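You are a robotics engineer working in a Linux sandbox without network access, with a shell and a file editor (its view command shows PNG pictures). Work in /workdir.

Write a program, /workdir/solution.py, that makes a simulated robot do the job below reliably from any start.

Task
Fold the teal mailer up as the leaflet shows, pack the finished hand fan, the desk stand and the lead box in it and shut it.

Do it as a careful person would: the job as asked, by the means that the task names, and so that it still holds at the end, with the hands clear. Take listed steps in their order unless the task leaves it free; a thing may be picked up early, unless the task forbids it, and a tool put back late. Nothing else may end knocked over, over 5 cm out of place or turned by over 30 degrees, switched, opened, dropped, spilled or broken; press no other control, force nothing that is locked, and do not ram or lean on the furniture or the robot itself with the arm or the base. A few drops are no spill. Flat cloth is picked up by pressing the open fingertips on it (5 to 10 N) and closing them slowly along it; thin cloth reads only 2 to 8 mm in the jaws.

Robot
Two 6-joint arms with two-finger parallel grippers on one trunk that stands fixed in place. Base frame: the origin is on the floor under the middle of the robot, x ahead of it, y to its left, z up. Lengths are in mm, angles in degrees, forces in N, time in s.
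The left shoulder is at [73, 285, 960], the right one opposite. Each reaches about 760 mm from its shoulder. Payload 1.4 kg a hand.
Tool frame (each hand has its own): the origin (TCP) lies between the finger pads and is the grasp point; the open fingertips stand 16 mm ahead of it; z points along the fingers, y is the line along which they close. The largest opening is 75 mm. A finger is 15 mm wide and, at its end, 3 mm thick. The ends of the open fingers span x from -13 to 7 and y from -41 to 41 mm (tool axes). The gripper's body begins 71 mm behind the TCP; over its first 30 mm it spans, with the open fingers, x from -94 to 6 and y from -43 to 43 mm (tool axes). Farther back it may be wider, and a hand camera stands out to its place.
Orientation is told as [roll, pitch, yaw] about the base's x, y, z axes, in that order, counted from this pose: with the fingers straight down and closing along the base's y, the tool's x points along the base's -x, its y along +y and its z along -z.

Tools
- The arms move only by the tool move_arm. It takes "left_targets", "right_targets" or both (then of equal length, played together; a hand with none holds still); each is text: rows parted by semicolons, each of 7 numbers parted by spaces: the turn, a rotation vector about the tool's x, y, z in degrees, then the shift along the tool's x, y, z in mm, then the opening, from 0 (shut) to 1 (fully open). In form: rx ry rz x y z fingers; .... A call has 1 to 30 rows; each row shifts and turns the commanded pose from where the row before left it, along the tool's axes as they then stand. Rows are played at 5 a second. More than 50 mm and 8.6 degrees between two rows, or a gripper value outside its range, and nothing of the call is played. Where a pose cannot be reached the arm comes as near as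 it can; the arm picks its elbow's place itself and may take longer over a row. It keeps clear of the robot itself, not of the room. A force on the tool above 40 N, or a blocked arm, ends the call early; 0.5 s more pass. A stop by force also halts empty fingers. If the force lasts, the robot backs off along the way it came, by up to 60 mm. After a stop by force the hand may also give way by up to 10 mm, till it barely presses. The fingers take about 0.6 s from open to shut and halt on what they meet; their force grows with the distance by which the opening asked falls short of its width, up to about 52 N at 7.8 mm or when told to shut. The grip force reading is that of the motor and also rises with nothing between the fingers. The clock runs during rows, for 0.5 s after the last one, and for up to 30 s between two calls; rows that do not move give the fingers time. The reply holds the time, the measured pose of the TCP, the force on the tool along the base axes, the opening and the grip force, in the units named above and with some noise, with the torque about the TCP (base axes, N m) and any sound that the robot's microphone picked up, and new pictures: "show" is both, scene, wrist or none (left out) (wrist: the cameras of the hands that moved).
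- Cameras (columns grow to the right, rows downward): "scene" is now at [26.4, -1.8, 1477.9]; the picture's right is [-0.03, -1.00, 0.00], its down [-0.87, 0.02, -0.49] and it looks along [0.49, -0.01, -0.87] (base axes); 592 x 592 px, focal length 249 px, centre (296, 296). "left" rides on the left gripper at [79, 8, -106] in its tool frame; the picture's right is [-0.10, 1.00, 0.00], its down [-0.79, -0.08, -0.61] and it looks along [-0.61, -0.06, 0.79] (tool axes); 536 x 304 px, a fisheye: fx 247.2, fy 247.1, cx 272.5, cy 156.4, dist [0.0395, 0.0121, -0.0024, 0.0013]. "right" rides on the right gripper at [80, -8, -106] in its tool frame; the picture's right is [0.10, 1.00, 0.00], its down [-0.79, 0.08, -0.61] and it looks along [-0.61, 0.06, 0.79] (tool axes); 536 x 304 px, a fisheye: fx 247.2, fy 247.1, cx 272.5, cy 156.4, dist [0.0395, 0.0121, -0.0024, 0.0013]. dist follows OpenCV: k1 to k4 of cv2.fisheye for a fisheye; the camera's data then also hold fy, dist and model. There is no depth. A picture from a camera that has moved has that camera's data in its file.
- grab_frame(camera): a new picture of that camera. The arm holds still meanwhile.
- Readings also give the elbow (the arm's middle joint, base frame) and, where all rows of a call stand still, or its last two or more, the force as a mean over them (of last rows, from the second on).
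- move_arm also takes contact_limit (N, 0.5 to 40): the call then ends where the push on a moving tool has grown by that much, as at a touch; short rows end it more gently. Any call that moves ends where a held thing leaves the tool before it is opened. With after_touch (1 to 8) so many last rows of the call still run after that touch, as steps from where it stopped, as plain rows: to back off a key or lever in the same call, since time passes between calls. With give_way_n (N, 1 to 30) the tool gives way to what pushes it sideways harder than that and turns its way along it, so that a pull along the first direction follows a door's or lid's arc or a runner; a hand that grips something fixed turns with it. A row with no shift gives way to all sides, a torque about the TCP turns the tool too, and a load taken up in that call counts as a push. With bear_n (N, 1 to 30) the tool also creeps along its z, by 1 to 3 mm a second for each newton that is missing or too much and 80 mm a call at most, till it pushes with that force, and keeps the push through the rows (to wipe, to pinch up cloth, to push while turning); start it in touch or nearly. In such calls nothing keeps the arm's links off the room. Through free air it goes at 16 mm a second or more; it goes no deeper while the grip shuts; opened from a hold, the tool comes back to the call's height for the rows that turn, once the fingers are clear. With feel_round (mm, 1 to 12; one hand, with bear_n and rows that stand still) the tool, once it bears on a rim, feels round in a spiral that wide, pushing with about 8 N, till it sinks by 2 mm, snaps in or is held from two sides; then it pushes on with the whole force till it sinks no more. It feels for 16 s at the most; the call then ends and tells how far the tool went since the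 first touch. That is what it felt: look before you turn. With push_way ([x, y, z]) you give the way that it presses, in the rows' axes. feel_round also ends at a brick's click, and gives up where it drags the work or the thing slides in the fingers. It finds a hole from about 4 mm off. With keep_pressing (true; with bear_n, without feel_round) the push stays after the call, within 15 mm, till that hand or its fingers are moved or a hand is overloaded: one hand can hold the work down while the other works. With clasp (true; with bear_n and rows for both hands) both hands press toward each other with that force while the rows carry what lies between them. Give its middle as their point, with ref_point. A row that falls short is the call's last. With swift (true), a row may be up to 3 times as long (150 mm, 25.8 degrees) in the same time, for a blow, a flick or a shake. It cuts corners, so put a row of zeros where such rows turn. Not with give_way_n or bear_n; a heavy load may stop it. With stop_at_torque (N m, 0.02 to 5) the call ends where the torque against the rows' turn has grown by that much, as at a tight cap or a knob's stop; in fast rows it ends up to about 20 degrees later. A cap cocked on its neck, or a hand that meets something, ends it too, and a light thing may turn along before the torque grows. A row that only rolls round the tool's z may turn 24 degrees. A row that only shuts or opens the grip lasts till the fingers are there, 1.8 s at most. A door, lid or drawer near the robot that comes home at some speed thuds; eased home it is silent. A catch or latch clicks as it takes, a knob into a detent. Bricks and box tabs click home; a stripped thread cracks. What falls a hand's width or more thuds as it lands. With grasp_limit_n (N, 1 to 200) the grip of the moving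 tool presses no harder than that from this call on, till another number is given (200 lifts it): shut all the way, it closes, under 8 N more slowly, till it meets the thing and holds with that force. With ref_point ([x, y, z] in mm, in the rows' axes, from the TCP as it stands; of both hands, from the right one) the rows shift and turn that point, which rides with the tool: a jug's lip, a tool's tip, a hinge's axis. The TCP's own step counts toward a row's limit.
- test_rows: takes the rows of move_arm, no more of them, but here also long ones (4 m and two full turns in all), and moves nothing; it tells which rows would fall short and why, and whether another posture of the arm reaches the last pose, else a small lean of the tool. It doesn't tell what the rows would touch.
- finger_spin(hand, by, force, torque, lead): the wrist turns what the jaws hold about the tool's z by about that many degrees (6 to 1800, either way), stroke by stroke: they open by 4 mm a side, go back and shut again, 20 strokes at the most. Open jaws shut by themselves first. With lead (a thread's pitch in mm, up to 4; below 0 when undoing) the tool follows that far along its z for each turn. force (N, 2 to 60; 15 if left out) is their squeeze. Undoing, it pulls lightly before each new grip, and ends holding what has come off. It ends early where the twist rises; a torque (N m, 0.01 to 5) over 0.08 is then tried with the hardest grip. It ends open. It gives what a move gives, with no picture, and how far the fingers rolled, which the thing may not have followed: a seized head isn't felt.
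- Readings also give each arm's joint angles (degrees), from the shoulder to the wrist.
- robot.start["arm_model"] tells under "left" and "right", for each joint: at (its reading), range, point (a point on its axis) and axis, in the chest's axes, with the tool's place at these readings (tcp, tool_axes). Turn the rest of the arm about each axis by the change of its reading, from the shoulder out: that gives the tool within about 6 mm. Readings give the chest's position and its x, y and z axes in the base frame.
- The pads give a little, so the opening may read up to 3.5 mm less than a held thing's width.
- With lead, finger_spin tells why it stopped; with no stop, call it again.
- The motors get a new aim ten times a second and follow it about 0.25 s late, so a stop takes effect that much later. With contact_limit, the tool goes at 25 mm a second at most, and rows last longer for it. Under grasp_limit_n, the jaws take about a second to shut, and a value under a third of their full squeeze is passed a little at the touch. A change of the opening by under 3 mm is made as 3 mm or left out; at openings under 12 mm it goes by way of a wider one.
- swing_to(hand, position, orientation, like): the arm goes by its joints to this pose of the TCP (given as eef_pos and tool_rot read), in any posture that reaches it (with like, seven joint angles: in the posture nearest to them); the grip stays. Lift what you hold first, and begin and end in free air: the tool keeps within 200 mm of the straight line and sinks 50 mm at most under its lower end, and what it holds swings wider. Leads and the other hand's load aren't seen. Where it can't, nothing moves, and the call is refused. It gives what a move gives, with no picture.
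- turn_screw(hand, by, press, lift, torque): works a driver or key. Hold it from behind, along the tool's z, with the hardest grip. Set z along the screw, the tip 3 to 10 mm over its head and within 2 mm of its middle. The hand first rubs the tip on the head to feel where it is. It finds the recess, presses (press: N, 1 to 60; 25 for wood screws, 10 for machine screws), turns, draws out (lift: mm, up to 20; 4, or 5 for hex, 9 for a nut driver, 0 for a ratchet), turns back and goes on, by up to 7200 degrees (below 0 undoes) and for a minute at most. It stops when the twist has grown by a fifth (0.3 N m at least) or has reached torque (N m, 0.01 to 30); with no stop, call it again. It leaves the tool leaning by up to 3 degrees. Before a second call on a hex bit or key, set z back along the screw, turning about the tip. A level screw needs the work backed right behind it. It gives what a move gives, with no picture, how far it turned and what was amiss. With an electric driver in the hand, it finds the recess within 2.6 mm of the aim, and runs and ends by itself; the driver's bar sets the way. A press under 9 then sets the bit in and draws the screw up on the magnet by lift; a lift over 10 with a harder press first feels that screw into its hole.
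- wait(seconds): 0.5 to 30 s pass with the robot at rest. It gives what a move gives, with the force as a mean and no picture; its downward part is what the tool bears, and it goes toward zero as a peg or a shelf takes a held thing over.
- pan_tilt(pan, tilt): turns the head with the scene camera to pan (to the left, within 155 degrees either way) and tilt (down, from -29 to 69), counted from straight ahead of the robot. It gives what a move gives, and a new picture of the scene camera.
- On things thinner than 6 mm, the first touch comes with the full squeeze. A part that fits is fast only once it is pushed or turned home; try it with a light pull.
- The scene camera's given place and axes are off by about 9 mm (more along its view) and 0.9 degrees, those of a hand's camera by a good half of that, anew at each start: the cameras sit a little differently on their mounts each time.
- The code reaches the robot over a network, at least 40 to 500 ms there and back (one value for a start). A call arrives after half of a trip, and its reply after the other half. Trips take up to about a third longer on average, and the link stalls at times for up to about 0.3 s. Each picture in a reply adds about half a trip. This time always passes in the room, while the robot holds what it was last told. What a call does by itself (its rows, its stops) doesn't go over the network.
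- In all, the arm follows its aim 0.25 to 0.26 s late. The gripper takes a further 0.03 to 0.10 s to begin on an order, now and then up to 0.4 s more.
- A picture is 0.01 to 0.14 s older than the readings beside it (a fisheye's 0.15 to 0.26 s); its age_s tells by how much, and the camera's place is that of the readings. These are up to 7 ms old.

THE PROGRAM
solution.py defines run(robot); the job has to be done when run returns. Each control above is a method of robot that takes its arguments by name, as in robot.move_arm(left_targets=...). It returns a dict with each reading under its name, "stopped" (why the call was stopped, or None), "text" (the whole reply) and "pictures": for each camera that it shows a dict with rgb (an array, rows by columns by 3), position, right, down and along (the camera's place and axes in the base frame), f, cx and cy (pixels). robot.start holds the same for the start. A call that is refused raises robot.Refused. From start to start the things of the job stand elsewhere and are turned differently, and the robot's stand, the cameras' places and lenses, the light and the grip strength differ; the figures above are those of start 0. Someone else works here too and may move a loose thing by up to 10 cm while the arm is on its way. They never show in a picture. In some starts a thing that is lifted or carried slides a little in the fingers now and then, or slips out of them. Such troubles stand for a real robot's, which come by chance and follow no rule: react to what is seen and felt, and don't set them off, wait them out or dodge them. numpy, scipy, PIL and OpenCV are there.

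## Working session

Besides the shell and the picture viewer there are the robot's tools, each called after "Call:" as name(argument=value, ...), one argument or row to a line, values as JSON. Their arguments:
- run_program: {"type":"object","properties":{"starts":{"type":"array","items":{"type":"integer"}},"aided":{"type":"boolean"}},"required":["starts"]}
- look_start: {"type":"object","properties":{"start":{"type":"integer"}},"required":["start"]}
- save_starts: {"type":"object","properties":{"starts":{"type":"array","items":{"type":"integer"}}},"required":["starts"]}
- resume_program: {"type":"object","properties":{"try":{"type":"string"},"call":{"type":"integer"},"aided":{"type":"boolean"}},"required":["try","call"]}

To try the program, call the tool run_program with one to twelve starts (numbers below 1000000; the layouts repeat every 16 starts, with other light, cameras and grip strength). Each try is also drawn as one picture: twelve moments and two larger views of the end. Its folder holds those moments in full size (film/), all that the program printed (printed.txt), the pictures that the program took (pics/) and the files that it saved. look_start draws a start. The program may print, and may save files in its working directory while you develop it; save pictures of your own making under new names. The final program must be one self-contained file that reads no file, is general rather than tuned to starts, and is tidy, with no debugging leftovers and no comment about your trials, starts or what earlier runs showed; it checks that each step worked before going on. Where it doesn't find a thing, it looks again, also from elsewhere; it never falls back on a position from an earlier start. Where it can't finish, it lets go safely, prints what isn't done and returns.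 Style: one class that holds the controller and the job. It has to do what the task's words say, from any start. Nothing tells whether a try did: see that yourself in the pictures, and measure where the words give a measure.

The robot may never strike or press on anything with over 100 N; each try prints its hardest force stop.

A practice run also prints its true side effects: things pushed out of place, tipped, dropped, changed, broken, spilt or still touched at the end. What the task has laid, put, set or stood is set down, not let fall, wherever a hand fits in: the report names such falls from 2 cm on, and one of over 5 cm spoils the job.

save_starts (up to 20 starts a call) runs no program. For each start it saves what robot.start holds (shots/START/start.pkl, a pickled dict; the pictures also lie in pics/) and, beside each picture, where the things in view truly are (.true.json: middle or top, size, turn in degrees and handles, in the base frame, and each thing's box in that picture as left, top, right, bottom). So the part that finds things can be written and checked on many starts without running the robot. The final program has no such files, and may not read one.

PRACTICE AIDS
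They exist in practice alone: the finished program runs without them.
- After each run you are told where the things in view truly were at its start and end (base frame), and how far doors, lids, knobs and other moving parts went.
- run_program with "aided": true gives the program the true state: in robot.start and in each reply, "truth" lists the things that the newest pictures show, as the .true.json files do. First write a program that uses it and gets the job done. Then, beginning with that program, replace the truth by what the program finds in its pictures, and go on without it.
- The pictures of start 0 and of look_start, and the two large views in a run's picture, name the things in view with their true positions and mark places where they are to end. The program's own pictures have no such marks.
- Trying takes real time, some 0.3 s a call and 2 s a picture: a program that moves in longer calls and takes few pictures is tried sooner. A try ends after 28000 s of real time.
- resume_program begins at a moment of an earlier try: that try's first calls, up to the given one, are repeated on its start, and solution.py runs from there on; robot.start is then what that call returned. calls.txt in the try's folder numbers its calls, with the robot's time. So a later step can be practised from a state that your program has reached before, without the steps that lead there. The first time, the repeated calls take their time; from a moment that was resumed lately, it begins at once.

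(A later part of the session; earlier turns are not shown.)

Call:
run_program(
  starts=[23,29,30,31,32,33,34,35,36,37,38,40],
  aided=true,
)

```text
start 23: the program ran to its end; ended at 794 s after 431 calls; force stops 0; side effects: none; picture: runs/089_start23/film.png
truly, at the start (base frame, mm): teal mailer middle [418.0, 53.0, 741.0], turned -109.0 degrees; finished hand fan middle [584.0, 278.0, 762.0], turned 148.0 degrees; teal mailer inside top [422.0, 52.0, 743.0], turned -109.0 degrees; desk stand middle [567.0, -212.0, 753.0], turned 3.0 degrees; lead box middle [363.0, -275.0, 751.0], turned 17.0 degrees; teal mailer right inner wall middle [348.0, -153.0, 741.0], turned to 0.0 degrees (shut 90.0, open 0.0); teal mailer right wall top middle [359.0, -119.0, 741.0], turned to 0.0 degrees (shut 90.0, open 0.0); teal mailer right outer wall middle [371.0, -85.0, 741.0], turned to 0.0 degrees (shut 90.0, open 0.0); teal mailer right back ear middle [463.0, -109.0, 741.0], turned to 0.0 degrees (shut 90.0, open 0.0); teal mailer right front ear middle [283.0, -47.0, 741.0], turned to -0.0 degrees (shut 90.0, open 0.0); teal mailer right lid wing middle [559.0, -129.0, 741.0], turned to 0.0 degrees (shut 90.0, open 0.0); black charging lead middle [379.0, 613.0, 742.0]; teal mailer back wall middle [510.0, 22.0, 741.0], turned to -0.0 degrees (shut 90.0, open 0.0); teal mailer front wall middle [327.0, 84.0, 741.0], turned to 0.0 degrees (shut 90.0, open 0.0); teal mailer left front ear middle [373.0, 215.0, 741.0], turned to -0.0 degrees (shut 90.0, open 0.0); narrow black plug middle [501.0, 588.0, 745.0], turned -90.0 degrees
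truly, at the end (base frame, mm): folded orange t-shirt middle [460.0, -524.0, 769.0], turned -89.0 degrees; folded orange t-shirt middle [466.0, -532.0, 749.0], turned -91.0 degrees; black charging lead middle [379.0, 613.0, 742.0]; narrow black plug middle [501.0, 588.0, 745.0], turned -90.0 degrees; teal mailer right wall top middle [425.0, -120.0, 807.0], turned to 82.6 degrees (shut 90.0, open 0.0); teal mailer left wall top middle [408.0, 99.0, 807.0], turned to 79.8 degrees (shut 90.0, open 0.0); teal mailer right outer wall middle [425.0, -124.0, 774.0], turned to 89.6 degrees (shut 90.0, open 0.0); wide black plug middle [502.0, 636.0, 745.0], turned -90.0 degrees; teal mailer right inner wall middle [425.0, -116.0, 775.0], turned to 96.7 degrees (shut 90.0, open 0.0); teal mailer left outer wall middle [408.0, 103.0, 774.0], turned to 89.7 degrees (shut 90.0, open 0.0); teal mailer left inner wall middle [408.0, 96.0, 776.0], turned to 99.5 degrees (shut 90.0, open 0.0)
truly, parts that move: teal mailer right inner wall turns from 90 (shut) to 0 (open) degrees: 0 at the start, 0 to 111.4 on the way, 96.7 at the end; teal mailer right wall top turns from 90 (shut) to 0 (open) degrees: 0 at the start, 0 to 91.3 on the way, 82.6 at the end; teal mailer right outer wall turns from 90 (shut) to 0 (open) degrees: 0 at the start, 0 to 90.4 on the way, 89.6 at the end; teal mailer right back ear turns from 90 (shut) to 0 (open) degrees: 0 at the start, -62 to 146.5 on the way, 89.6 at the end; teal mailer right front ear turns from 90 (shut) to 0 (open) degrees: -0 at the start, -0 to 168.4 on the way, 89.6 at the end; teal mailer right lid wing turns from 90 (shut) to 0 (open) degrees: 0 at the start, -15.4 to 114.4 on the way, 89.1 at the end; teal mailer back wall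 turns from 90 (shut) to 0 (open) degrees: -0 at the start, -0 to 92.1 on the way, 90.9 at the end; teal mailer front wall turns from 90 (shut) to 0 (open) degrees: 0 at the start, 0 to 108 on the way, 89.2 at the end

start 29: the program ran to its end; ended at 886 s after 417 calls; force stops 0; side effects: none; picture: runs/089_start29/film.png
truly, at the start (base frame, mm): teal mailer middle [353.0, 143.0, 741.0], turned -79.0 degrees; finished hand fan middle [528.0, 488.0, 762.0], turned 8.0 degrees; teal mailer inside top [357.0, 144.0, 743.0], turned -79.0 degrees; desk stand middle [396.0, -185.0, 753.0], turned -11.0 degrees; lead box middle [501.0, -160.0, 751.0], turned 47.0 degrees; teal mailer left outer wall middle [325.0, 287.0, 741.0], turned to 0.0 degrees (shut 90.0, open 0.0); teal mailer left wall top middle [319.0, 322.0, 741.0], turned to 0.0 degrees (shut 90.0, open 0.0); teal mailer left front ear middle [233.0, 262.0, 741.0], turned to -0.0 degrees (shut 90.0, open 0.0); teal mailer left inner wall middle [312.0, 357.0, 741.0], turned to 0.0 degrees (shut 90.0, open 0.0); teal mailer left back ear middle [420.0, 297.0, 741.0], turned to 0.0 degrees (shut 90.0, open 0.0); teal mailer front wall middle [258.0, 125.0, 741.0], turned to 0.0 degrees (shut 90.0, open 0.0); folded orange t-shirt middle [410.0, -424.0, 769.0], turned -89.0 degrees; folded orange t-shirt middle [416.0, -432.0, 749.0], turned -91.0 degrees; teal mailer back wall middle [448.0, 162.0, 741.0], turned to -0.0 degrees (shut 90.0, open 0.0); teal mailer left lid wing middle [518.0, 304.0, 741.0], turned to 0.0 degrees (shut 90.0, open 0.0); teal mailer lid middle [541.0, 179.0, 741.0], turned to -0.0 degrees (shut 90.0, open 0.0)
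truly, at the end (base frame, mm): folded orange t-shirt middle [408.0, -426.0, 769.0], turned -89.0 degrees; folded orange t-shirt middle [416.0, -433.0, 749.0], turned -92.0 degrees; black charging lead middle [329.0, 713.0, 742.0]; teal mailer right wall top middle [423.0, -133.0, 807.0], turned to 82.7 degrees (shut 90.0, open 0.0); teal mailer right outer wall middle [423.0, -136.0, 774.0], turned to 89.6 degrees (shut 90.0, open 0.0); teal mailer right inner wall middle [423.0, -129.0, 775.0], turned to 96.6 degrees (shut 90.0, open 0.0); narrow black plug middle [451.0, 688.0, 745.0], turned -90.0 degrees; teal mailer left wall top middle [415.0, 87.0, 807.0], turned to 80.6 degrees (shut 90.0, open 0.0); teal mailer left outer wall middle [415.0, 91.0, 774.0], turned to 89.6 degrees (shut 90.0, open 0.0); teal mailer left inner wall middle [415.0, 84.0, 776.0], turned to 98.7 degrees (shut 90.0, open 0.0)
truly, parts that move: teal mailer left outer wall turns from 90 (shut) to 0 (open) degrees: 0 at the start, -0.1 to 90.4 on the way, 89.6 at the end; teal mailer left wall top turns from 90 (shut) to 0 (open) degrees: 0 at the start, 0 to 90.6 on the way, 80.6 at the end; teal mailer left front ear turns from 90 (shut) to 0 (open) degrees: -0 at the start, -0 to 89.6 on the way, 89.6 at the end; teal mailer left inner wall turns from 90 (shut) to 0 (open) degrees: 0 at the start, 0 to 107.3 on the way, 98.7 at the end; teal mailer left back ear turns from 90 (shut) to 0 (open) degrees: 0 at the start, -31.9 to 171.6 on the way, 89.6 at the end; teal mailer front wall turns from 90 (shut) to 0 (open) degrees: 0 at the start, 0 to 108.4 on the way, 89.2 at the end; teal mailer back wall turns from 90 (shut) to 0 (open) degrees: -0 at the start, -0 to 92.1 on the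 way, 91 at the end; teal mailer left lid wing turns from 90 (shut) to 0 (open) degrees: 0 at the start, -1.3 to 118.8 on the way, 89.1 at the end

start 30: the program ran to its end; ended at 861 s after 436 calls; force stops 0; side effects: none; picture: runs/089_start30/film.png
truly, at the start (base frame, mm): teal mailer middle [298.0, -44.0, 741.0], turned -62.0 degrees; finished hand fan middle [479.0, 287.0, 762.0], turned 12.0 degrees; teal mailer inside top [301.0, -42.0, 743.0], turned -62.0 degrees; desk stand middle [414.0, -341.0, 753.0], turned 155.0 degrees; lead box middle [528.0, -286.0, 751.0], turned 22.0 degrees; teal mailer right front ear middle [278.0, -211.0, 741.0], turned to -0.0 degrees (shut 90.0, open 0.0); teal mailer right wall top middle [382.0, -205.0, 741.0], turned to 0.0 degrees (shut 90.0, open 0.0); teal mailer right inner wall middle [399.0, -236.0, 741.0], turned to 0.0 degrees (shut 90.0, open 0.0); teal mailer right outer wall middle [366.0, -173.0, 741.0], turned to 0.0 degrees (shut 90.0, open 0.0); teal mailer left outer wall middle [230.0, 85.0, 741.0], turned to 0.0 degrees (shut 90.0, open 0.0); teal mailer left wall top middle [213.0, 117.0, 741.0], turned to 0.0 degrees (shut 90.0, open 0.0); teal mailer left back ear middle [317.0, 123.0, 741.0], turned to 0.0 degrees (shut 90.0, open 0.0); teal mailer left inner wall middle [197.0, 148.0, 741.0], turned to 0.0 degrees (shut 90.0, open 0.0); teal mailer right back ear middle [446.0, -122.0, 741.0], turned to 0.0 degrees (shut 90.0, open 0.0); teal mailer front wall middle [212.0, -89.0, 741.0], turned to 0.0 degrees (shut 90.0, open 0.0); teal mailer left front ear middle [149.0, 35.0, 741.0], turned to -0.0 degrees (shut 90.0, open 0.0)
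truly, at the end (base frame, mm): black charging lead middle [279.0, 563.0, 742.0]; folded orange t-shirt middle [360.0, -574.0, 769.0], turned -89.0 degrees; folded orange t-shirt middle [366.0, -582.0, 749.0], turned -91.0 degrees; narrow black plug middle [401.0, 538.0, 745.0], turned -90.0 degrees; wide black plug middle [402.0, 586.0, 745.0], turned -90.0 degrees; teal mailer right wall top middle [421.0, -131.0, 807.0], turned to 79.6 degrees (shut 90.0, open 0.0); pink and blue fan jig middle [549.0, 543.0, 770.0], turned -90.0 degrees; teal mailer right outer wall middle [421.0, -134.0, 774.0], turned to 89.7 degrees (shut 90.0, open 0.0); teal mailer right inner wall middle [421.0, -127.0, 776.0], turned to 99.7 degrees (shut 90.0, open 0.0); teal mailer left wall top middle [413.0, 89.0, 807.0], turned to 81.5 degrees (shut 90.0, open 0.0); teal mailer left outer wall middle [413.0, 93.0, 774.0], turned to 89.6 degrees (shut 90.0, open 0.0); teal mailer left inner wall middle [414.0, 86.0, 775.0], turned to 97.8 degrees (shut 90.0, open 0.0)
truly, parts that move: teal mailer right front ear turns from 90 (shut) to 0 (open) degrees: -0 at the start, -0 to 155.4 on the way, 89.6 at the end; teal mailer right wall top turns from 90 (shut) to 0 (open) degrees: 0 at the start, 0 to 91.5 on the way, 79.6 at the end; teal mailer right inner wall turns from 90 (shut) to 0 (open) degrees: 0 at the start, 0 to 114.3 on the way, 99.7 at the end; teal mailer right outer wall turns from 90 (shut) to 0 (open) degrees: 0 at the start, -0.1 to 90.4 on the way, 89.7 at the end; teal mailer left outer wall turns from 90 (shut) to 0 (open) degrees: 0 at the start, 0 to 90.5 on the way, 89.6 at the end; teal mailer left wall top turns from 90 (shut) to 0 (open) degrees: 0 at the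 start, 0 to 90.1 on the way, 81.5 at the end; teal mailer left back ear turns from 90 (shut) to 0 (open) degrees: 0 at the start, -29.9 to 149.4 on the way, 89.6 at the end; teal mailer left inner wall turns from 90 (shut) to 0 (open) degrees: 0 at the start, 0 to 113.6 on the way, 97.8 at the end

start 31: the program ran to its end; ended at 804 s after 438 calls; force stops 0; side effects: none; picture: runs/089_start31/film.png
truly, at the start (base frame, mm): teal mailer middle [362.0, -72.0, 741.0], turned -90.0 degrees; finished hand fan middle [521.0, 265.0, 762.0], turned -39.0 degrees; teal mailer inside top [366.0, -72.0, 743.0], turned -90.0 degrees; desk stand middle [258.0, -361.0, 753.0], turned -4.0 degrees; lead box middle [553.0, -306.0, 751.0], turned 95.0 degrees; teal mailer left front ear middle [267.0, 67.0, 741.0], turned to -0.0 degrees (shut 90.0, open 0.0); teal mailer front wall middle [266.0, -72.0, 741.0], turned to 0.0 degrees (shut 90.0, open 0.0); teal mailer left outer wall middle [362.0, 74.0, 741.0], turned to 0.0 degrees (shut 90.0, open 0.0); teal mailer right front ear middle [266.0, -210.0, 741.0], turned to -0.0 degrees (shut 90.0, open 0.0); teal mailer right wall top middle [361.0, -254.0, 741.0], turned to 0.0 degrees (shut 90.0, open 0.0); teal mailer right inner wall middle [361.0, -289.0, 741.0], turned to 0.0 degrees (shut 90.0, open 0.0); teal mailer right outer wall middle [361.0, -218.0, 741.0], turned to 0.0 degrees (shut 90.0, open 0.0); teal mailer left wall top middle [363.0, 110.0, 741.0], turned to 0.0 degrees (shut 90.0, open 0.0); teal mailer left inner wall middle [363.0, 145.0, 741.0], turned to 0.0 degrees (shut 90.0, open 0.0); teal mailer right back ear middle [457.0, -211.0, 741.0], turned to 0.0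 degrees (shut 90.0, open 0.0); teal mailer left back ear middle [458.0, 66.0, 741.0], turned to 0.0 degrees (shut 90.0, open 0.0)
truly, at the end (base frame, mm): black charging lead middle [329.0, 563.0, 742.0]; folded orange t-shirt middle [410.0, -574.0, 769.0], turned -89.0 degrees; folded orange t-shirt middle [416.0, -582.0, 749.0], turned -91.0 degrees; narrow black plug middle [451.0, 539.0, 745.0], turned -90.0 degrees; wide black plug middle [452.0, 586.0, 745.0], turned -90.0 degrees; teal mailer right wall top middle [404.0, -129.0, 807.0], turned to 80.5 degrees (shut 90.0, open 0.0); teal mailer right outer wall middle [404.0, -132.0, 774.0], turned to 89.7 degrees (shut 90.0, open 0.0); teal mailer right inner wall middle [404.0, -125.0, 776.0], turned to 98.8 degrees (shut 90.0, open 0.0); narrow yellow plug middle [451.0, 674.0, 745.0], turned -90.0 degrees; teal mailer left wall top middle [407.0, 92.0, 807.0], turned to 82.8 degrees (shut 90.0, open 0.0); teal mailer left outer wall middle [407.0, 95.0, 774.0], turned to 89.6 degrees (shut 90.0, open 0.0); teal mailer left inner wall middle [407.0, 88.0, 775.0], turned to 96.5 degrees (shut 90.0, open 0.0); pink and blue fan jig middle [599.0, 543.0, 770.0], turned -90.0 degrees
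truly, parts that move: teal mailer left front ear turns from 90 (shut) to 0 (open) degrees: -0 at the start, -0 to 172 on the way, 89.6 at the end; teal mailer front wall turns from 90 (shut) to 0 (open) degrees: 0 at the start, 0 to 108.4 on the way, 89.2 at the end; teal mailer left outer wall turns from 90 (shut) to 0 (open) degrees: 0 at the start, 0 to 90.4 on the way, 89.6 at the end; teal mailer right front ear turns from 90 (shut) to 0 (open) degrees: -0 at the start, -0 to 2.8 on the way, 1.2 at the end; teal mailer right wall top turns from 90 (shut) to 0 (open) degrees: 0 at the start, 0 to 81 on the way, 80.5 at the end; teal mailer right inner wall turns from 90 (shut) to 0 (open) degrees: 0 at the start, 0 to 113.6 on the way, 98.8 at the end; teal mailer right outer wall turns from 90 (shut) to 0 (open) degrees: 0 at the start, -0.1 to 90.4 on the way, 89.7 at the end; teal mailer left wall top turns from 90 (shut) to 0 (open) degrees: 0 at the start, 0 to 89.3 on the way, 82.8 at the end

start 32: the program ran to its end; ended at 945 s after 448 calls; force stops 1, the hardest at 40 N; side effects: none; picture: runs/089_start32/film.png
truly, at the start (base frame, mm): teal mailer middle [402.0, -107.0, 741.0], turned -88.0 degrees; finished hand fan middle [641.0, 224.0, 762.0], turned 95.0 degrees; teal mailer inside top [406.0, -107.0, 743.0], turned -88.0 degrees; desk stand middle [478.0, -407.0, 753.0], turned -51.0 degrees; lead box middle [575.0, -397.0, 751.0], turned 175.0 degrees; teal mailer left front ear middle [303.0, 29.0, 741.0], turned to -0.0 degrees (shut 90.0, open 0.0); teal mailer front wall middle [306.0, -109.0, 741.0], turned to 0.0 degrees (shut 90.0, open 0.0); teal mailer left outer wall middle [398.0, 39.0, 741.0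], turned to 0.0 degrees (shut 90.0, open 0.0); teal mailer left wall top middle [397.0, 75.0, 741.0], turned to 0.0 degrees (shut 90.0, open 0.0); teal mailer left inner wall middle [396.0, 110.0, 741.0], turned to 0.0 degrees (shut 90.0, open 0.0); teal mailer left back ear middle [493.0, 35.0, 741.0], turned to 0.0 degrees (shut 90.0, open 0.0); folded orange t-shirt middle [510.0, -624.0, 769.0], turned -89.0 degrees; teal mailer right front ear middle [311.0, -248.0, 741.0], turned to -0.0 degrees (shut 90.0, open 0.0); folded orange t-shirt middle [516.0, -632.0, 749.0], turned -91.0 degrees; teal mailer back wall middle [499.0, -104.0, 741.0], turned to -0.0 degrees (shut 90.0, open 0.0); teal mailer right outer wall middle [406.0, -253.0, 741.0], turned to 0.0 degrees (shut 90.0, open 0.0)
truly, at the end (base frame, mm): black charging lead middle [429.0, 513.0, 742.0]; folded orange t-shirt middle [510.0, -624.0, 769.0], turned -89.0 degrees; teal mailer right wall top middle [425.0, -128.0, 807.0], turned to 79.3 degrees (shut 90.0, open 0.0); narrow black plug middle [551.0, 488.0, 745.0], turned -90.0 degrees; folded orange t-shirt middle [516.0, -632.0, 749.0], turned -91.0 degrees; teal mailer right outer wall middle [425.0, -132.0, 774.0], turned to 89.7 degrees (shut 90.0, open 0.0); wide black plug middle [552.0, 536.0, 745.0], turned -90.0 degrees; teal mailer right inner wall middle [425.0, -125.0, 776.0], turned to 100.0 degrees (shut 90.0, open 0.0); teal mailer left wall top middle [416.0, 92.0, 807.0], turned to 84.0 degrees (shut 90.0, open 0.0); teal mailer left outer wall middle [416.0, 95.0, 774.0], turned to 89.6 degrees (shut 90.0, open 0.0); teal mailer left inner wall middle [416.0, 88.0, 775.0], turned to 95.4 degrees (shut 90.0, open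 0.0); narrow yellow plug middle [551.0, 623.0, 745.0], turned -90.0 degrees
truly, parts that move: teal mailer left front ear turns from 90 (shut) to 0 (open) degrees: -0 at the start, -0 to 161 on the way, 89.6 at the end; teal mailer front wall turns from 90 (shut) to 0 (open) degrees: 0 at the start, 0 to 108 on the way, 89.2 at the end; teal mailer left outer wall turns from 90 (shut) to 0 (open) degrees: 0 at the start, -0.6 to 90.4 on the way, 89.6 at the end; teal mailer left wall top turns from 90 (shut) to 0 (open) degrees: 0 at the start, 0 to 91.1 on the way, 84 at the end; teal mailer left inner wall turns from 90 (shut) to 0 (open) degrees: 0 at the start, -0.1 to 113 on the way, 95.4 at the end; teal mailer left back ear turns from 90 (shut) to 0 (open) degrees: 0 at the start, -26.1 to 146.7 on the way, 89.6 at the end; teal mailer right front ear turns from 90 (shut) to 0 (open) degrees: -0 at the start, -0 to 3.1 on the way, 0.4 at the end; teal mailer back wall turns from 90 (shut) to 0 (open) degrees: -0 at the start, -0.1 to 92.1 on the way, 90.9 at the end

start 33: the program ran to its end; ended at 947 s after 451 calls; force stops 1, the hardest at 40 N; side effects: none; picture: runs/089_start33/film.png
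truly, at the start (base frame, mm): teal mailer middle [417.0, -3.0, 741.0], turned -65.0 degrees; finished hand fan middle [507.0, 413.0, 762.0], turned 165.0 degrees; teal mailer inside top [420.0, -1.0, 743.0], turned -65.0 degrees; desk stand middle [375.0, -258.0, 753.0], turned -84.0 degrees; lead box middle [651.0, -118.0, 751.0], turned 3.0 degrees; teal mailer left outer wall middle [355.0, 129.0, 741.0], turned to 0.0 degrees (shut 90.0, open 0.0); teal mailer left wall top middle [339.0, 162.0, 741.0], turned to 0.0 degrees (shut 90.0, open 0.0); teal mailer left front ear middle [272.0, 82.0, 741.0], turned to -0.0 degrees (shut 90.0, open 0.0); teal mailer front wall middle [330.0, -44.0, 741.0], turned to 0.0 degrees (shut 90.0, open 0.0); teal mailer left inner wall middle [324.0, 194.0, 741.0], turned to 0.0 degrees (shut 90.0, open 0.0); teal mailer right front ear middle [389.0, -169.0, 741.0], turned to -0.0 degrees (shut 90.0, open 0.0); teal mailer left back ear middle [444.0, 163.0, 741.0], turned to 0.0 degrees (shut 90.0, open 0.0); teal mailer right outer wall middle [479.0, -135.0, 741.0], turned to 0.0 degrees (shut 90.0, open 0.0); teal mailer right wall top middle [494.0, -167.0, 741.0], turned to 0.0 degrees (shut 90.0, open 0.0); teal mailer back wall middle [504.0, 38.0, 741.0], turned to -0.0 degrees (shut 90.0, open 0.0); teal mailer right inner wall middle [509.0, -199.0, 741.0], turned to 0.0 degrees (shut 90.0, open 0.0)
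truly, at the end (base frame, mm): folded orange t-shirt middle [457.0, -482.0, 769.0], turned -90.0 degrees; folded orange t-shirt middle [465.0, -485.0, 749.0], turned -92.0 degrees; black charging lead middle [379.0, 663.0, 742.0]; teal mailer right wall top middle [411.0, -123.0, 807.0], turned to 81.7 degrees (shut 90.0, open 0.0); teal mailer right outer wall middle [411.0, -127.0, 774.0], turned to 89.6 degrees (shut 90.0, open 0.0); teal mailer right inner wall middle [411.0, -119.0, 775.0], turned to 97.6 degrees (shut 90.0, open 0.0); teal mailer left wall top middle [409.0, 97.0, 807.0], turned to 80.2 degrees (shut 90.0, open 0.0); narrow black plug middle [501.0, 638.0, 745.0], turned -90.0 degrees; teal mailer left outer wall middle [409.0, 100.0, 774.0], turned to 89.7 degrees (shut 90.0, open 0.0); teal mailer left inner wall middle [409.0, 93.0, 776.0], turned to 99.1 degrees (shut 90.0, open 0.0); wide black plug middle [502.0, 686.0, 745.0], turned -90.0 degrees
truly, parts that move: teal mailer left outer wall turns from 90 (shut) to 0 (open) degrees: 0 at the start, -0.1 to 89.7 on the way, 89.7 at the end; teal mailer left wall top turns from 90 (shut) to 0 (open) degrees: 0 at the start, 0 to 80.2 on the way, 80.2 at the end; teal mailer left front ear turns from 90 (shut) to 0 (open) degrees: -0 at the start, -0 to 3.5 on the way, 1 at the end; teal mailer front wall turns from 90 (shut) to 0 (open) degrees: 0 at the start, 0 to 107.7 on the way, 89.2 at the end; teal mailer left inner wall turns from 90 (shut) to 0 (open) degrees: 0 at the start, 0 to 114.4 on the way, 99.1 at the end; teal mailer right front ear turns from 90 (shut) to 0 (open) degrees: -0 at the start, -0 to 168.1 on the way, 89.6 at the end; teal mailer left back ear turns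 from 90 (shut) to 0 (open) degrees: 0 at the start, -34.5 to 166.6 on the way, 89.6 at the end; teal mailer right outer wall turns from 90 (shut) to 0 (open) degrees: 0 at the start, 0 to 90.5 on the way, 89.6 at the end

start 34: the program ran to its end; ended at 969 s after 456 calls; force stops 0; side effects: none; picture: runs/089_start34/film.png
truly, at the start (base frame, mm): teal mailer middle [329.0, -9.0, 741.0], turned -69.0 degrees; finished hand fan middle [342.0, 334.0, 762.0], turned -59.0 degrees; teal mailer inside top [333.0, -7.0, 743.0], turned -69.0 degrees; desk stand middle [599.0, -308.0, 753.0], turned -109.0 degrees; lead box middle [393.0, -351.0, 751.0], turned -92.0 degrees; teal mailer left outer wall middle [277.0, 128.0, 741.0], turned to 0.0 degrees (shut 90.0, open 0.0); teal mailer right front ear middle [290.0, -172.0, 741.0], turned to -0.0 degrees (shut 90.0, open 0.0); teal mailer left front ear middle [191.0, 87.0, 741.0], turned to -0.0 degrees (shut 90.0, open 0.0); teal mailer left wall top middle [264.0, 161.0, 741.0], turned to 0.0 degrees (shut 90.0, open 0.0); teal mailer right outer wall middle [382.0, -145.0, 741.0], turned to 0.0 degrees (shut 90.0, open 0.0); teal mailer left inner wall middle [251.0, 194.0, 741.0], turned to 0.0 degrees (shut 90.0, open 0.0); teal mailer right wall top middle [395.0, -178.0, 741.0], turned to 0.0 degrees (shut 90.0, open 0.0); teal mailer front wall middle [240.0, -43.0, 741.0], turned to 0.0 degrees (shut 90.0, open 0.0); teal mailer left back ear middle [369.0, 155.0, 741.0], turned to 0.0 degrees (shut 90.0, open 0.0); teal mailer right inner wall middle [408.0, -211.0, 741.0], turned to 0.0 degrees (shut 90.0, open 0.0); teal mailer back wall middle [420.0, 26.0, 741.0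], turned to -0.0 degrees (shut 90.0, open 0.0)
truly, at the end (base frame, mm): black charging lead middle [279.0, 563.0, 742.0]; folded orange t-shirt middle [360.0, -574.0, 769.0], turned -89.0 degrees; folded orange t-shirt middle [366.0, -582.0, 749.0], turned -91.0 degrees; narrow black plug middle [401.0, 538.0, 745.0], turned -90.0 degrees; wide black plug middle [402.0, 586.0, 745.0], turned -90.0 degrees; teal mailer right wall top middle [421.0, -134.0, 807.0], turned to 79.7 degrees (shut 90.0, open 0.0); teal mailer right outer wall middle [422.0, -137.0, 774.0], turned to 89.7 degrees (shut 90.0, open 0.0); pink and blue fan jig middle [549.0, 543.0, 770.0], turned -90.0 degrees; teal mailer right inner wall middle [421.0, -130.0, 776.0], turned to 99.6 degrees (shut 90.0, open 0.0); teal mailer left wall top middle [411.0, 86.0, 807.0], turned to 81.9 degrees (shut 90.0, open 0.0); teal mailer left outer wall middle [411.0, 89.0, 774.0], turned to 89.6 degrees (shut 90.0, open 0.0); teal mailer left inner wall middle [411.0, 82.0, 775.0], turned to 97.4 degrees (shut 90.0, open 0.0)
truly, parts that move: teal mailer left outer wall turns from 90 (shut) to 0 (open) degrees: 0 at the start, -0.1 to 90.4 on the way, 89.6 at the end; teal mailer right front ear turns from 90 (shut) to 0 (open) degrees: -0 at the start, -0 to 157.8 on the way, 89.6 at the end; teal mailer left front ear turns from 90 (shut) to 0 (open) degrees: -0 at the start, -0 to 172 on the way, 89.8 at the end; teal mailer left wall top turns from 90 (shut) to 0 (open) degrees: 0 at the start, 0 to 89.7 on the way, 81.9 at the end; teal mailer right outer wall turns from 90 (shut) to 0 (open) degrees: 0 at the start, -0.1 to 90.4 on the way, 89.7 at the end; teal mailer left inner wall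 turns from 90 (shut) to 0 (open) degrees: 0 at the start, 0 to 114.1 on the way, 97.4 at the end; teal mailer right wall top turns from 90 (shut) to 0 (open) degrees: 0 at the start, 0 to 91.1 on the way, 79.7 at the end; teal mailer front wall turns from 90 (shut) to 0 (open) degrees: 0 at the start, 0 to 108.5 on the way, 89.3 at the end

start 35: the program ran to its end; ended at 796 s after 453 calls; force stops 0; side effects: none; picture: runs/089_start35/film.png
truly, at the start (base frame, mm): teal mailer middle [350.0, 96.0, 741.0], turned -118.0 degrees; finished hand fan middle [426.0, 397.0, 762.0], turned -12.0 degrees; teal mailer inside top [353.0, 94.0, 743.0], turned -118.0 degrees; desk stand middle [368.0, -256.0, 753.0], turned 163.0 degrees; lead box middle [623.0, -174.0, 751.0], turned 146.0 degrees; teal mailer right wall top middle [265.0, -65.0, 741.0], turned to 0.0 degrees (shut 90.0, open 0.0); teal mailer right outer wall middle [282.0, -33.0, 741.0], turned to 0.0 degrees (shut 90.0, open 0.0); teal mailer right inner wall middle [249.0, -96.0, 741.0], turned to 0.0 degrees (shut 90.0, open 0.0); teal mailer front wall middle [265.0, 141.0, 741.0], turned to 0.0 degrees (shut 90.0, open 0.0); teal mailer right back ear middle [369.0, -71.0, 741.0], turned to 0.0 degrees (shut 90.0, open 0.0); teal mailer right front ear middle [201.0, 18.0, 741.0], turned to -0.0 degrees (shut 90.0, open 0.0); teal mailer left front ear middle [330.0, 263.0, 741.0], turned to -0.0 degrees (shut 90.0, open 0.0); teal mailer left outer wall middle [418.0, 225.0, 741.0], turned to 0.0 degrees (shut 90.0, open 0.0); teal mailer left wall top middle [435.0, 257.0, 741.0], turned to 0.0 degrees (shut 90.0, open 0.0); teal mailer back wall middle [435.0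, 51.0, 741.0], turned to -0.0 degrees (shut 90.0, open 0.0); teal mailer right lid wing middle [461.0, -106.0, 741.0], turned to 0.0 degrees (shut 90.0, open 0.0)
truly, at the end (base frame, mm): folded orange t-shirt middle [409.0, -477.0, 769.0], turned -89.0 degrees; folded orange t-shirt middle [416.0, -483.0, 749.0], turned -92.0 degrees; black charging lead middle [329.0, 663.0, 742.0]; narrow black plug middle [451.0, 638.0, 745.0], turned -90.0 degrees; teal mailer right wall top middle [423.0, -127.0, 807.0], turned to 81.7 degrees (shut 90.0, open 0.0); teal mailer right outer wall middle [423.0, -130.0, 774.0], turned to 89.6 degrees (shut 90.0, open 0.0); teal mailer right inner wall middle [422.0, -123.0, 775.0], turned to 97.6 degrees (shut 90.0, open 0.0); wide black plug middle [452.0, 686.0, 745.0], turned -90.0 degrees; teal mailer left wall top middle [416.0, 93.0, 807.0], turned to 81.5 degrees (shut 90.0, open 0.0); teal mailer left outer wall middle [416.0, 97.0, 774.0], turned to 89.6 degrees (shut 90.0, open 0.0); teal mailer left inner wall middle [416.0, 89.0, 775.0], turned to 97.8 degrees (shut 90.0, open 0.0)
truly, parts that move: teal mailer right wall top turns from 90 (shut) to 0 (open) degrees: 0 at the start, 0 to 89.1 on the way, 81.7 at the end; teal mailer right outer wall turns from 90 (shut) to 0 (open) degrees: 0 at the start, 0 to 90.4 on the way, 89.6 at the end; teal mailer right inner wall turns from 90 (shut) to 0 (open) degrees: 0 at the start, 0 to 115 on the way, 97.6 at the end; teal mailer front wall turns from 90 (shut) to 0 (open) degrees: 0 at the start, 0 to 108 on the way, 89.3 at the end; teal mailer right back ear turns from 90 (shut) to 0 (open) degrees: 0 at the start, -46.1 to 150.3 on the way, 89.6 at the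 end; teal mailer right front ear turns from 90 (shut) to 0 (open) degrees: -0 at the start, -0 to 163.3 on the way, 89.6 at the end; teal mailer left front ear turns from 90 (shut) to 0 (open) degrees: -0 at the start, -0 to 157.1 on the way, 89.6 at the end; teal mailer left outer wall turns from 90 (shut) to 0 (open) degrees: 0 at the start, -1.7 to 90.4 on the way, 89.6 at the end

start 36: the program ran to its end; ended at 419 s after 233 calls; force stops 0; side effects: none; picture: runs/089_start36/film.png
truly, at the start (base frame, mm): teal mailer middle [324.0, 43.0, 741.0], turned -94.0 degrees; finished hand fan middle [546.0, 307.0, 762.0], turned 34.0 degrees; teal mailer inside top [328.0, 43.0, 743.0], turned -94.0 degrees; desk stand middle [421.0, -282.0, 753.0], turned 1.0 degrees; lead box middle [651.0, -131.0, 751.0], turned -96.0 degrees; teal mailer left outer wall middle [333.0, 189.0, 741.0], turned to 0.0 degrees (shut 90.0, open 0.0); teal mailer left wall top middle [335.0, 225.0, 741.0], turned to 0.0 degrees (shut 90.0, open 0.0); teal mailer left inner wall middle [338.0, 260.0, 741.0], turned to 0.0 degrees (shut 90.0, open 0.0); teal mailer left back ear middle [428.0, 176.0, 741.0], turned to 0.0 degrees (shut 90.0, open 0.0); teal mailer left front ear middle [238.0, 188.0, 741.0], turned to -0.0 degrees (shut 90.0, open 0.0); teal mailer right wall top middle [312.0, -138.0, 741.0], turned to 0.0 degrees (shut 90.0, open 0.0); teal mailer right outer wall middle [315.0, -102.0, 741.0], turned to 0.0 degrees (shut 90.0, open 0.0); teal mailer right inner wall middle [310.0, -173.0, 741.0], turned to 0.0 degrees (shut 90.0, open 0.0); teal mailer right front ear middle [220.0, -89.0, 741.0], turned to -0.0 degrees (shut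 90.0, open 0.0); teal mailer back wall middle [420.0, 37.0, 741.0], turned to -0.0 degrees (shut 90.0, open 0.0); teal mailer right back ear middle [410.0, -101.0, 741.0], turned to 0.0 degrees (shut 90.0, open 0.0)
truly, at the end (base frame, mm): teal mailer middle [406.0, 55.0, 742.0], turned -83.0 degrees; finished hand fan middle [523.0, 396.0, 762.0], turned -90.0 degrees; teal mailer inside top [410.0, 56.0, 743.0], turned -83.0 degrees; desk stand middle [514.0, -317.0, 753.0], turned -1.0 degrees; lead box middle [515.0, -238.0, 751.0], turned 0.0 degrees; folded orange t-shirt middle [410.0, -524.0, 769.0], turned -89.0 degrees; folded orange t-shirt middle [416.0, -532.0, 749.0], turned -91.0 degrees; black charging lead middle [329.0, 613.0, 742.0]; teal mailer left inner wall middle [379.0, 271.0, 743.0], turned to -0.0 degrees (shut 90.0, open 0.0); teal mailer left wall top middle [383.0, 236.0, 742.0], turned to 1.0 degrees (shut 90.0, open 0.0); teal mailer left front ear middle [294.0, 181.0, 743.0], turned to 1.2 degrees (shut 90.0, open 0.0); narrow black plug middle [451.0, 588.0, 745.0], turned -90.0 degrees; teal mailer left outer wall middle [388.0, 200.0, 742.0], turned to -0.0 degrees (shut 90.0, open 0.0); teal mailer left lid wing middle [496.0, 194.0, 863.0], turned to -1.3 degrees (shut 90.0, open 0.0); wide black plug middle [452.0, 636.0, 745.0], turned -90.0 degrees; teal mailer left back ear middle [471.0, 201.0, 770.0], turned to -24.6 degrees (shut 90.0, open 0.0)
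truly, parts that move: teal mailer left outer wall turns from 90 (shut) to 0 (open) degrees: 0 at the start, -6 to 4.4 on the way, -0 at the end; teal mailer left wall top turns from 90 (shut) to 0 (open) degrees: 0 at the start, 0 to 4.9 on the way, 1 at the end; teal mailer left inner wall turns from 90 (shut) to 0 (open) degrees: 0 at the start, 0 to 0 on the way, -0 at the end; teal mailer left back ear turns from 90 (shut) to 0 (open) degrees: 0 at the start, -68.7 to 2 on the way, -24.6 at the end; teal mailer left front ear turns from 90 (shut) to 0 (open) degrees: -0 at the start, -0 to 3.9 on the way, 1.2 at the end; teal mailer right wall top turns from 90 (shut) to 0 (open) degrees: 0 at the start, 0 to 0.6 on the way, 0.5 at the end; teal mailer right outer wall turns from 90 (shut) to 0 (open) degrees: 0 at the start, 0 to 1.4 on the way, 0 at the end; teal mailer right inner wall turns from 90 (shut) to 0 (open) degrees: 0 at the start, 0 to 0 on the way, -0 at the end

start 37: the program ran to its end; ended at 727 s after 418 calls; force stops 0; side effects: none; picture: runs/089_start37/film.png
truly, at the start (base frame, mm): teal mailer middle [382.0, 16.0, 741.0], turned -84.0 degrees; finished hand fan middle [464.0, 368.0, 762.0], turned 22.0 degrees; teal mailer inside top [386.0, 16.0, 743.0], turned -84.0 degrees; desk stand middle [654.0, -219.0, 753.0], turned -115.0 degrees; lead box middle [561.0, -212.0, 751.0], turned -129.0 degrees; teal mailer left front ear middle [272.0, 143.0, 741.0], turned to -0.0 degrees (shut 90.0, open 0.0); teal mailer left outer wall middle [365.0, 161.0, 741.0], turned to 0.0 degrees (shut 90.0, open 0.0); teal mailer left wall top middle [361.0, 196.0, 741.0], turned to 0.0 degrees (shut 90.0,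 open 0.0); teal mailer left inner wall middle [357.0, 232.0, 741.0], turned to 0.0 degrees (shut 90.0, open 0.0); teal mailer front wall middle [286.0, 5.0, 741.0], turned to 0.0 degrees (shut 90.0, open 0.0); folded orange t-shirt middle [460.0, -524.0, 769.0], turned -89.0 degrees; folded orange t-shirt middle [466.0, -532.0, 749.0], turned -91.0 degrees; teal mailer left back ear middle [461.0, 164.0, 741.0], turned to 0.0 degrees (shut 90.0, open 0.0); teal mailer back wall middle [478.0, 27.0, 741.0], turned to -0.0 degrees (shut 90.0, open 0.0); teal mailer left lid wing middle [559.0, 163.0, 741.0], turned to 0.0 degrees (shut 90.0, open 0.0); teal mailer right front ear middle [303.0, -133.0, 741.0], turned to -0.0 degrees (shut 90.0, open 0.0)
truly, at the end (base frame, mm): folded orange t-shirt middle [460.0, -524.0, 769.0], turned -89.0 degrees; folded orange t-shirt middle [466.0, -532.0, 749.0], turned -91.0 degrees; black charging lead middle [379.0, 613.0, 742.0]; teal mailer right wall top middle [404.0, -132.0, 807.0], turned to 79.5 degrees (shut 90.0, open 0.0); narrow black plug middle [501.0, 588.0, 745.0], turned -90.0 degrees; teal mailer right outer wall middle [404.0, -135.0, 774.0], turned to 89.7 degrees (shut 90.0, open 0.0); teal mailer right inner wall middle [404.0, -128.0, 776.0], turned to 99.8 degrees (shut 90.0, open 0.0); wide black plug middle [502.0, 636.0, 745.0], turned -90.0 degrees; teal mailer left wall top middle [403.0, 88.0, 807.0], turned to 82.2 degrees (shut 90.0, open 0.0); teal mailer left outer wall middle [403.0, 92.0, 774.0], turned to 89.6 degrees (shut 90.0, open 0.0); teal mailer left inner wall middle [403.0, 85.0, 775.0], turned to 97.1 degrees (shut 90.0, open 0.0)
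truly, parts that move: teal mailer left front ear turns from 90 (shut) to 0 (open) degrees: -0 at the start, -0 to 164.2 on the way, 89.6 at the end; teal mailer left outer wall turns from 90 (shut) to 0 (open) degrees: 0 at the start, -0.1 to 90.5 on the way, 89.6 at the end; teal mailer left wall top turns from 90 (shut) to 0 (open) degrees: 0 at the start, 0 to 89.4 on the way, 82.2 at the end; teal mailer left inner wall turns from 90 (shut) to 0 (open) degrees: 0 at the start, 0 to 108.1 on the way, 97.1 at the end; teal mailer front wall turns from 90 (shut) to 0 (open) degrees: 0 at the start, 0 to 107.9 on the way, 89.2 at the end; teal mailer left back ear turns from 90 (shut) to 0 (open) degrees: 0 at the start, -28.1 to 167.8 on the way, 89.6 at the end; teal mailer back wall turns from 90 (shut) to 0 (open) degrees: -0 at the start, -0 to 92.1 on the way, 91 at the end; teal mailer left lid wing turns from 90 (shut) to 0 (open) degrees: 0 at the start, -1.1 to 115.5 on the way, 89.1 at the end

start 38: the program ran to its end; ended at 840 s after 459 calls; force stops 0; side effects: none; picture: runs/089_start38/film.png
truly, at the start (base frame, mm): teal mailer middle [269.0, -25.0, 741.0], turned -90.0 degrees; finished hand fan middle [524.0, 239.0, 762.0], turned -140.0 degrees; teal mailer inside top [273.0, -25.0, 743.0], turned -90.0 degrees; desk stand middle [234.0, -331.0, 753.0], turned -5.0 degrees; lead box middle [334.0, -342.0, 751.0], turned 40.0 degrees; teal mailer left outer wall middle [270.0, 121.0, 741.0], turned to 0.0 degrees (shut 90.0, open 0.0); teal mailer right back ear middle [364.0, -165.0, 741.0], turned to 0.0 degrees (shut 90.0, open 0.0); teal mailer front wall middle [173.0, -25.0, 741.0], turned to 0.0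 degrees (shut 90.0, open 0.0); teal mailer right inner wall middle [268.0, -243.0, 741.0], turned to 0.0 degrees (shut 90.0, open 0.0); teal mailer back wall middle [366.0, -26.0, 741.0], turned to -0.0 degrees (shut 90.0, open 0.0); teal mailer left wall top middle [270.0, 156.0, 741.0], turned to 0.0 degrees (shut 90.0, open 0.0); teal mailer left front ear middle [175.0, 114.0, 741.0], turned to -0.0 degrees (shut 90.0, open 0.0); teal mailer right wall top middle [269.0, -207.0, 741.0], turned to 0.0 degrees (shut 90.0, open 0.0); teal mailer left back ear middle [365.0, 113.0, 741.0], turned to 0.0 degrees (shut 90.0, open 0.0); teal mailer right lid wing middle [461.0, -153.0, 741.0], turned to 0.0 degrees (shut 90.0, open 0.0); teal mailer right outer wall middle [269.0, -171.0, 741.0], turned to 0.0 degrees (shut 90.0, open 0.0)
truly, at the end (base frame, mm): black charging lead middle [279.0, 563.0, 742.0]; folded orange t-shirt middle [360.0, -574.0, 769.0], turned -89.0 degrees; folded orange t-shirt middle [366.0, -582.0, 749.0], turned -91.0 degrees; narrow black plug middle [401.0, 538.0, 745.0], turned -90.0 degrees; wide black plug middle [402.0, 586.0, 745.0], turned -90.0 degrees; teal mailer right wall top middle [418.0, -136.0, 807.0], turned to 80.8 degrees (shut 90.0, open 0.0); teal mailer right outer wall middle [418.0, -139.0, 774.0], turned to 89.6 degrees (shut 90.0, open 0.0); pink and blue fan jig middle [549.0, 543.0, 770.0], turned -90.0 degrees; teal mailer right inner wall middle [418.0, -132.0, 776.0], turned to 98.5 degrees (shut 90.0, open 0.0); teal mailer left wall top middle [422.0, 85.0, 807.0], turned to 80.3 degrees (shut 90.0, open 0.0); teal mailer left outer wall middle [422.0, 88.0, 774.0], turned to 89.7 degrees (shut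 90.0, open 0.0); teal mailer left inner wall middle [422.0, 81.0, 776.0], turned to 99.0 degrees (shut 90.0, open 0.0)
truly, parts that move: teal mailer left outer wall turns from 90 (shut) to 0 (open) degrees: 0 at the start, 0 to 90.4 on the way, 89.7 at the end; teal mailer right back ear turns from 90 (shut) to 0 (open) degrees: 0 at the start, -41.1 to 162.7 on the way, 89.6 at the end; teal mailer front wall turns from 90 (shut) to 0 (open) degrees: 0 at the start, 0 to 107.2 on the way, 89.2 at the end; teal mailer right inner wall turns from 90 (shut) to 0 (open) degrees: 0 at the start, 0 to 112.9 on the way, 98.5 at the end; teal mailer back wall turns from 90 (shut) to 0 (open) degrees: -0 at the start, -0.1 to 92.1 on the way, 90.9 at the end; teal mailer left wall top turns from 90 (shut) to 0 (open) degrees: 0 at the start, 0 to 90 on the way, 80.3 at the end; teal mailer left front ear turns from 90 (shut) to 0 (open) degrees: -0 at the start, -0 to 165.9 on the way, 89.6 at the end; teal mailer right wall top turns from 90 (shut) to 0 (open) degrees: 0 at the start, 0 to 91.2 on the way, 80.8 at the end

start 40: the program ran to its end; ended at 827 s after 432 calls; force stops 0; side effects: none; picture: runs/089_start40/film.png
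truly, at the start (base frame, mm): teal mailer middle [316.0, 76.0, 741.0], turned -104.0 degrees; finished hand fan middle [578.0, 304.0, 762.0], turned -161.0 degrees; teal mailer inside top [320.0, 75.0, 743.0], turned -104.0 degrees; desk stand middle [557.0, -233.0, 753.0], turned 45.0 degrees; lead box middle [379.0, -192.0, 751.0], turned 150.0 degrees; teal mailer left outer wall middle [350.0, 217.0, 741.0], turned to 0.0 degrees (shut 90.0, open 0.0); teal mailer left wall top middle [359.0, 252.0, 741.0], turned to 0.0 degrees (shut 90.0, open 0.0); teal mailer left inner wall middle [367.0, 287.0, 741.0], turned to 0.0 degrees (shut 90.0, open 0.0); teal mailer left back ear middle [441.0, 188.0, 741.0], turned to 0.0 degrees (shut 90.0, open 0.0); teal mailer left front ear middle [256.0, 233.0, 741.0], turned to -0.0 degrees (shut 90.0, open 0.0); folded orange t-shirt middle [410.0, -474.0, 769.0], turned -89.0 degrees; folded orange t-shirt middle [416.0, -482.0, 749.0], turned -91.0 degrees; teal mailer left lid wing middle [533.0, 153.0, 741.0], turned to 0.0 degrees (shut 90.0, open 0.0); teal mailer back wall middle [410.0, 53.0, 741.0], turned to -0.0 degrees (shut 90.0, open 0.0); teal mailer front wall middle [222.0, 98.0, 741.0], turned to 0.0 degrees (shut 90.0, open 0.0); teal mailer lid middle [502.0, 30.0, 741.0], turned to -0.0 degrees (shut 90.0, open 0.0)
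truly, at the end (base frame, mm): folded orange t-shirt middle [410.0, -474.0, 769.0], turned -89.0 degrees; folded orange t-shirt middle [416.0, -482.0, 749.0], turned -91.0 degrees; black charging lead middle [329.0, 663.0, 742.0]; narrow black plug middle [451.0, 639.0, 745.0], turned -90.0 degrees; teal mailer right wall top middle [414.0, -122.0, 807.0], turned to 83.0 degrees (shut 90.0, open 0.0); teal mailer right outer wall middle [414.0, -125.0, 774.0], turned to 89.6 degrees (shut 90.0, open 0.0); teal mailer left wall top middle [411.0, 98.0, 807.0], turned to 80.4 degrees (shut 90.0, open 0.0); teal mailer right inner wall middle [414.0, -118.0, 775.0], turned to 96.3 degrees (shut 90.0, open 0.0); teal mailer left outer wall middle [410.0, 102.0, 774.0], turned to 89.7 degrees (shut 90.0, open 0.0); teal mailer left inner wall middle [411.0, 94.0, 776.0], turned to 98.9 degrees (shut 90.0, open 0.0)
truly, parts that move: teal mailer left outer wall turns from 90 (shut) to 0 (open) degrees: 0 at the start, -0.7 to 90.4 on the way, 89.7 at the end; teal mailer left wall top turns from 90 (shut) to 0 (open) degrees: 0 at the start, 0 to 91 on the way, 80.4 at the end; teal mailer left inner wall turns from 90 (shut) to 0 (open) degrees: 0 at the start, 0 to 107.7 on the way, 98.9 at the end; teal mailer left back ear turns from 90 (shut) to 0 (open) degrees: 0 at the start, -44.7 to 171.6 on the way, 89.6 at the end; teal mailer left front ear turns from 90 (shut) to 0 (open) degrees: -0 at the start, -0 to 89.6 on the way, 89.6 at the end; teal mailer left lid wing turns from 90 (shut) to 0 (open) degrees: 0 at the start, -0.6 to 120 on the way, 89.1 at the end; teal mailer back wall turns from 90 (shut) to 0 (open) degrees: -0 at the start, -0.1 to 92.1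 on the way, 90.8 at the end; teal mailer front wall turns from 90 (shut) to 0 (open) degrees: 0 at the start, 0 to 107.7 on the way, 89.2 at the end
```

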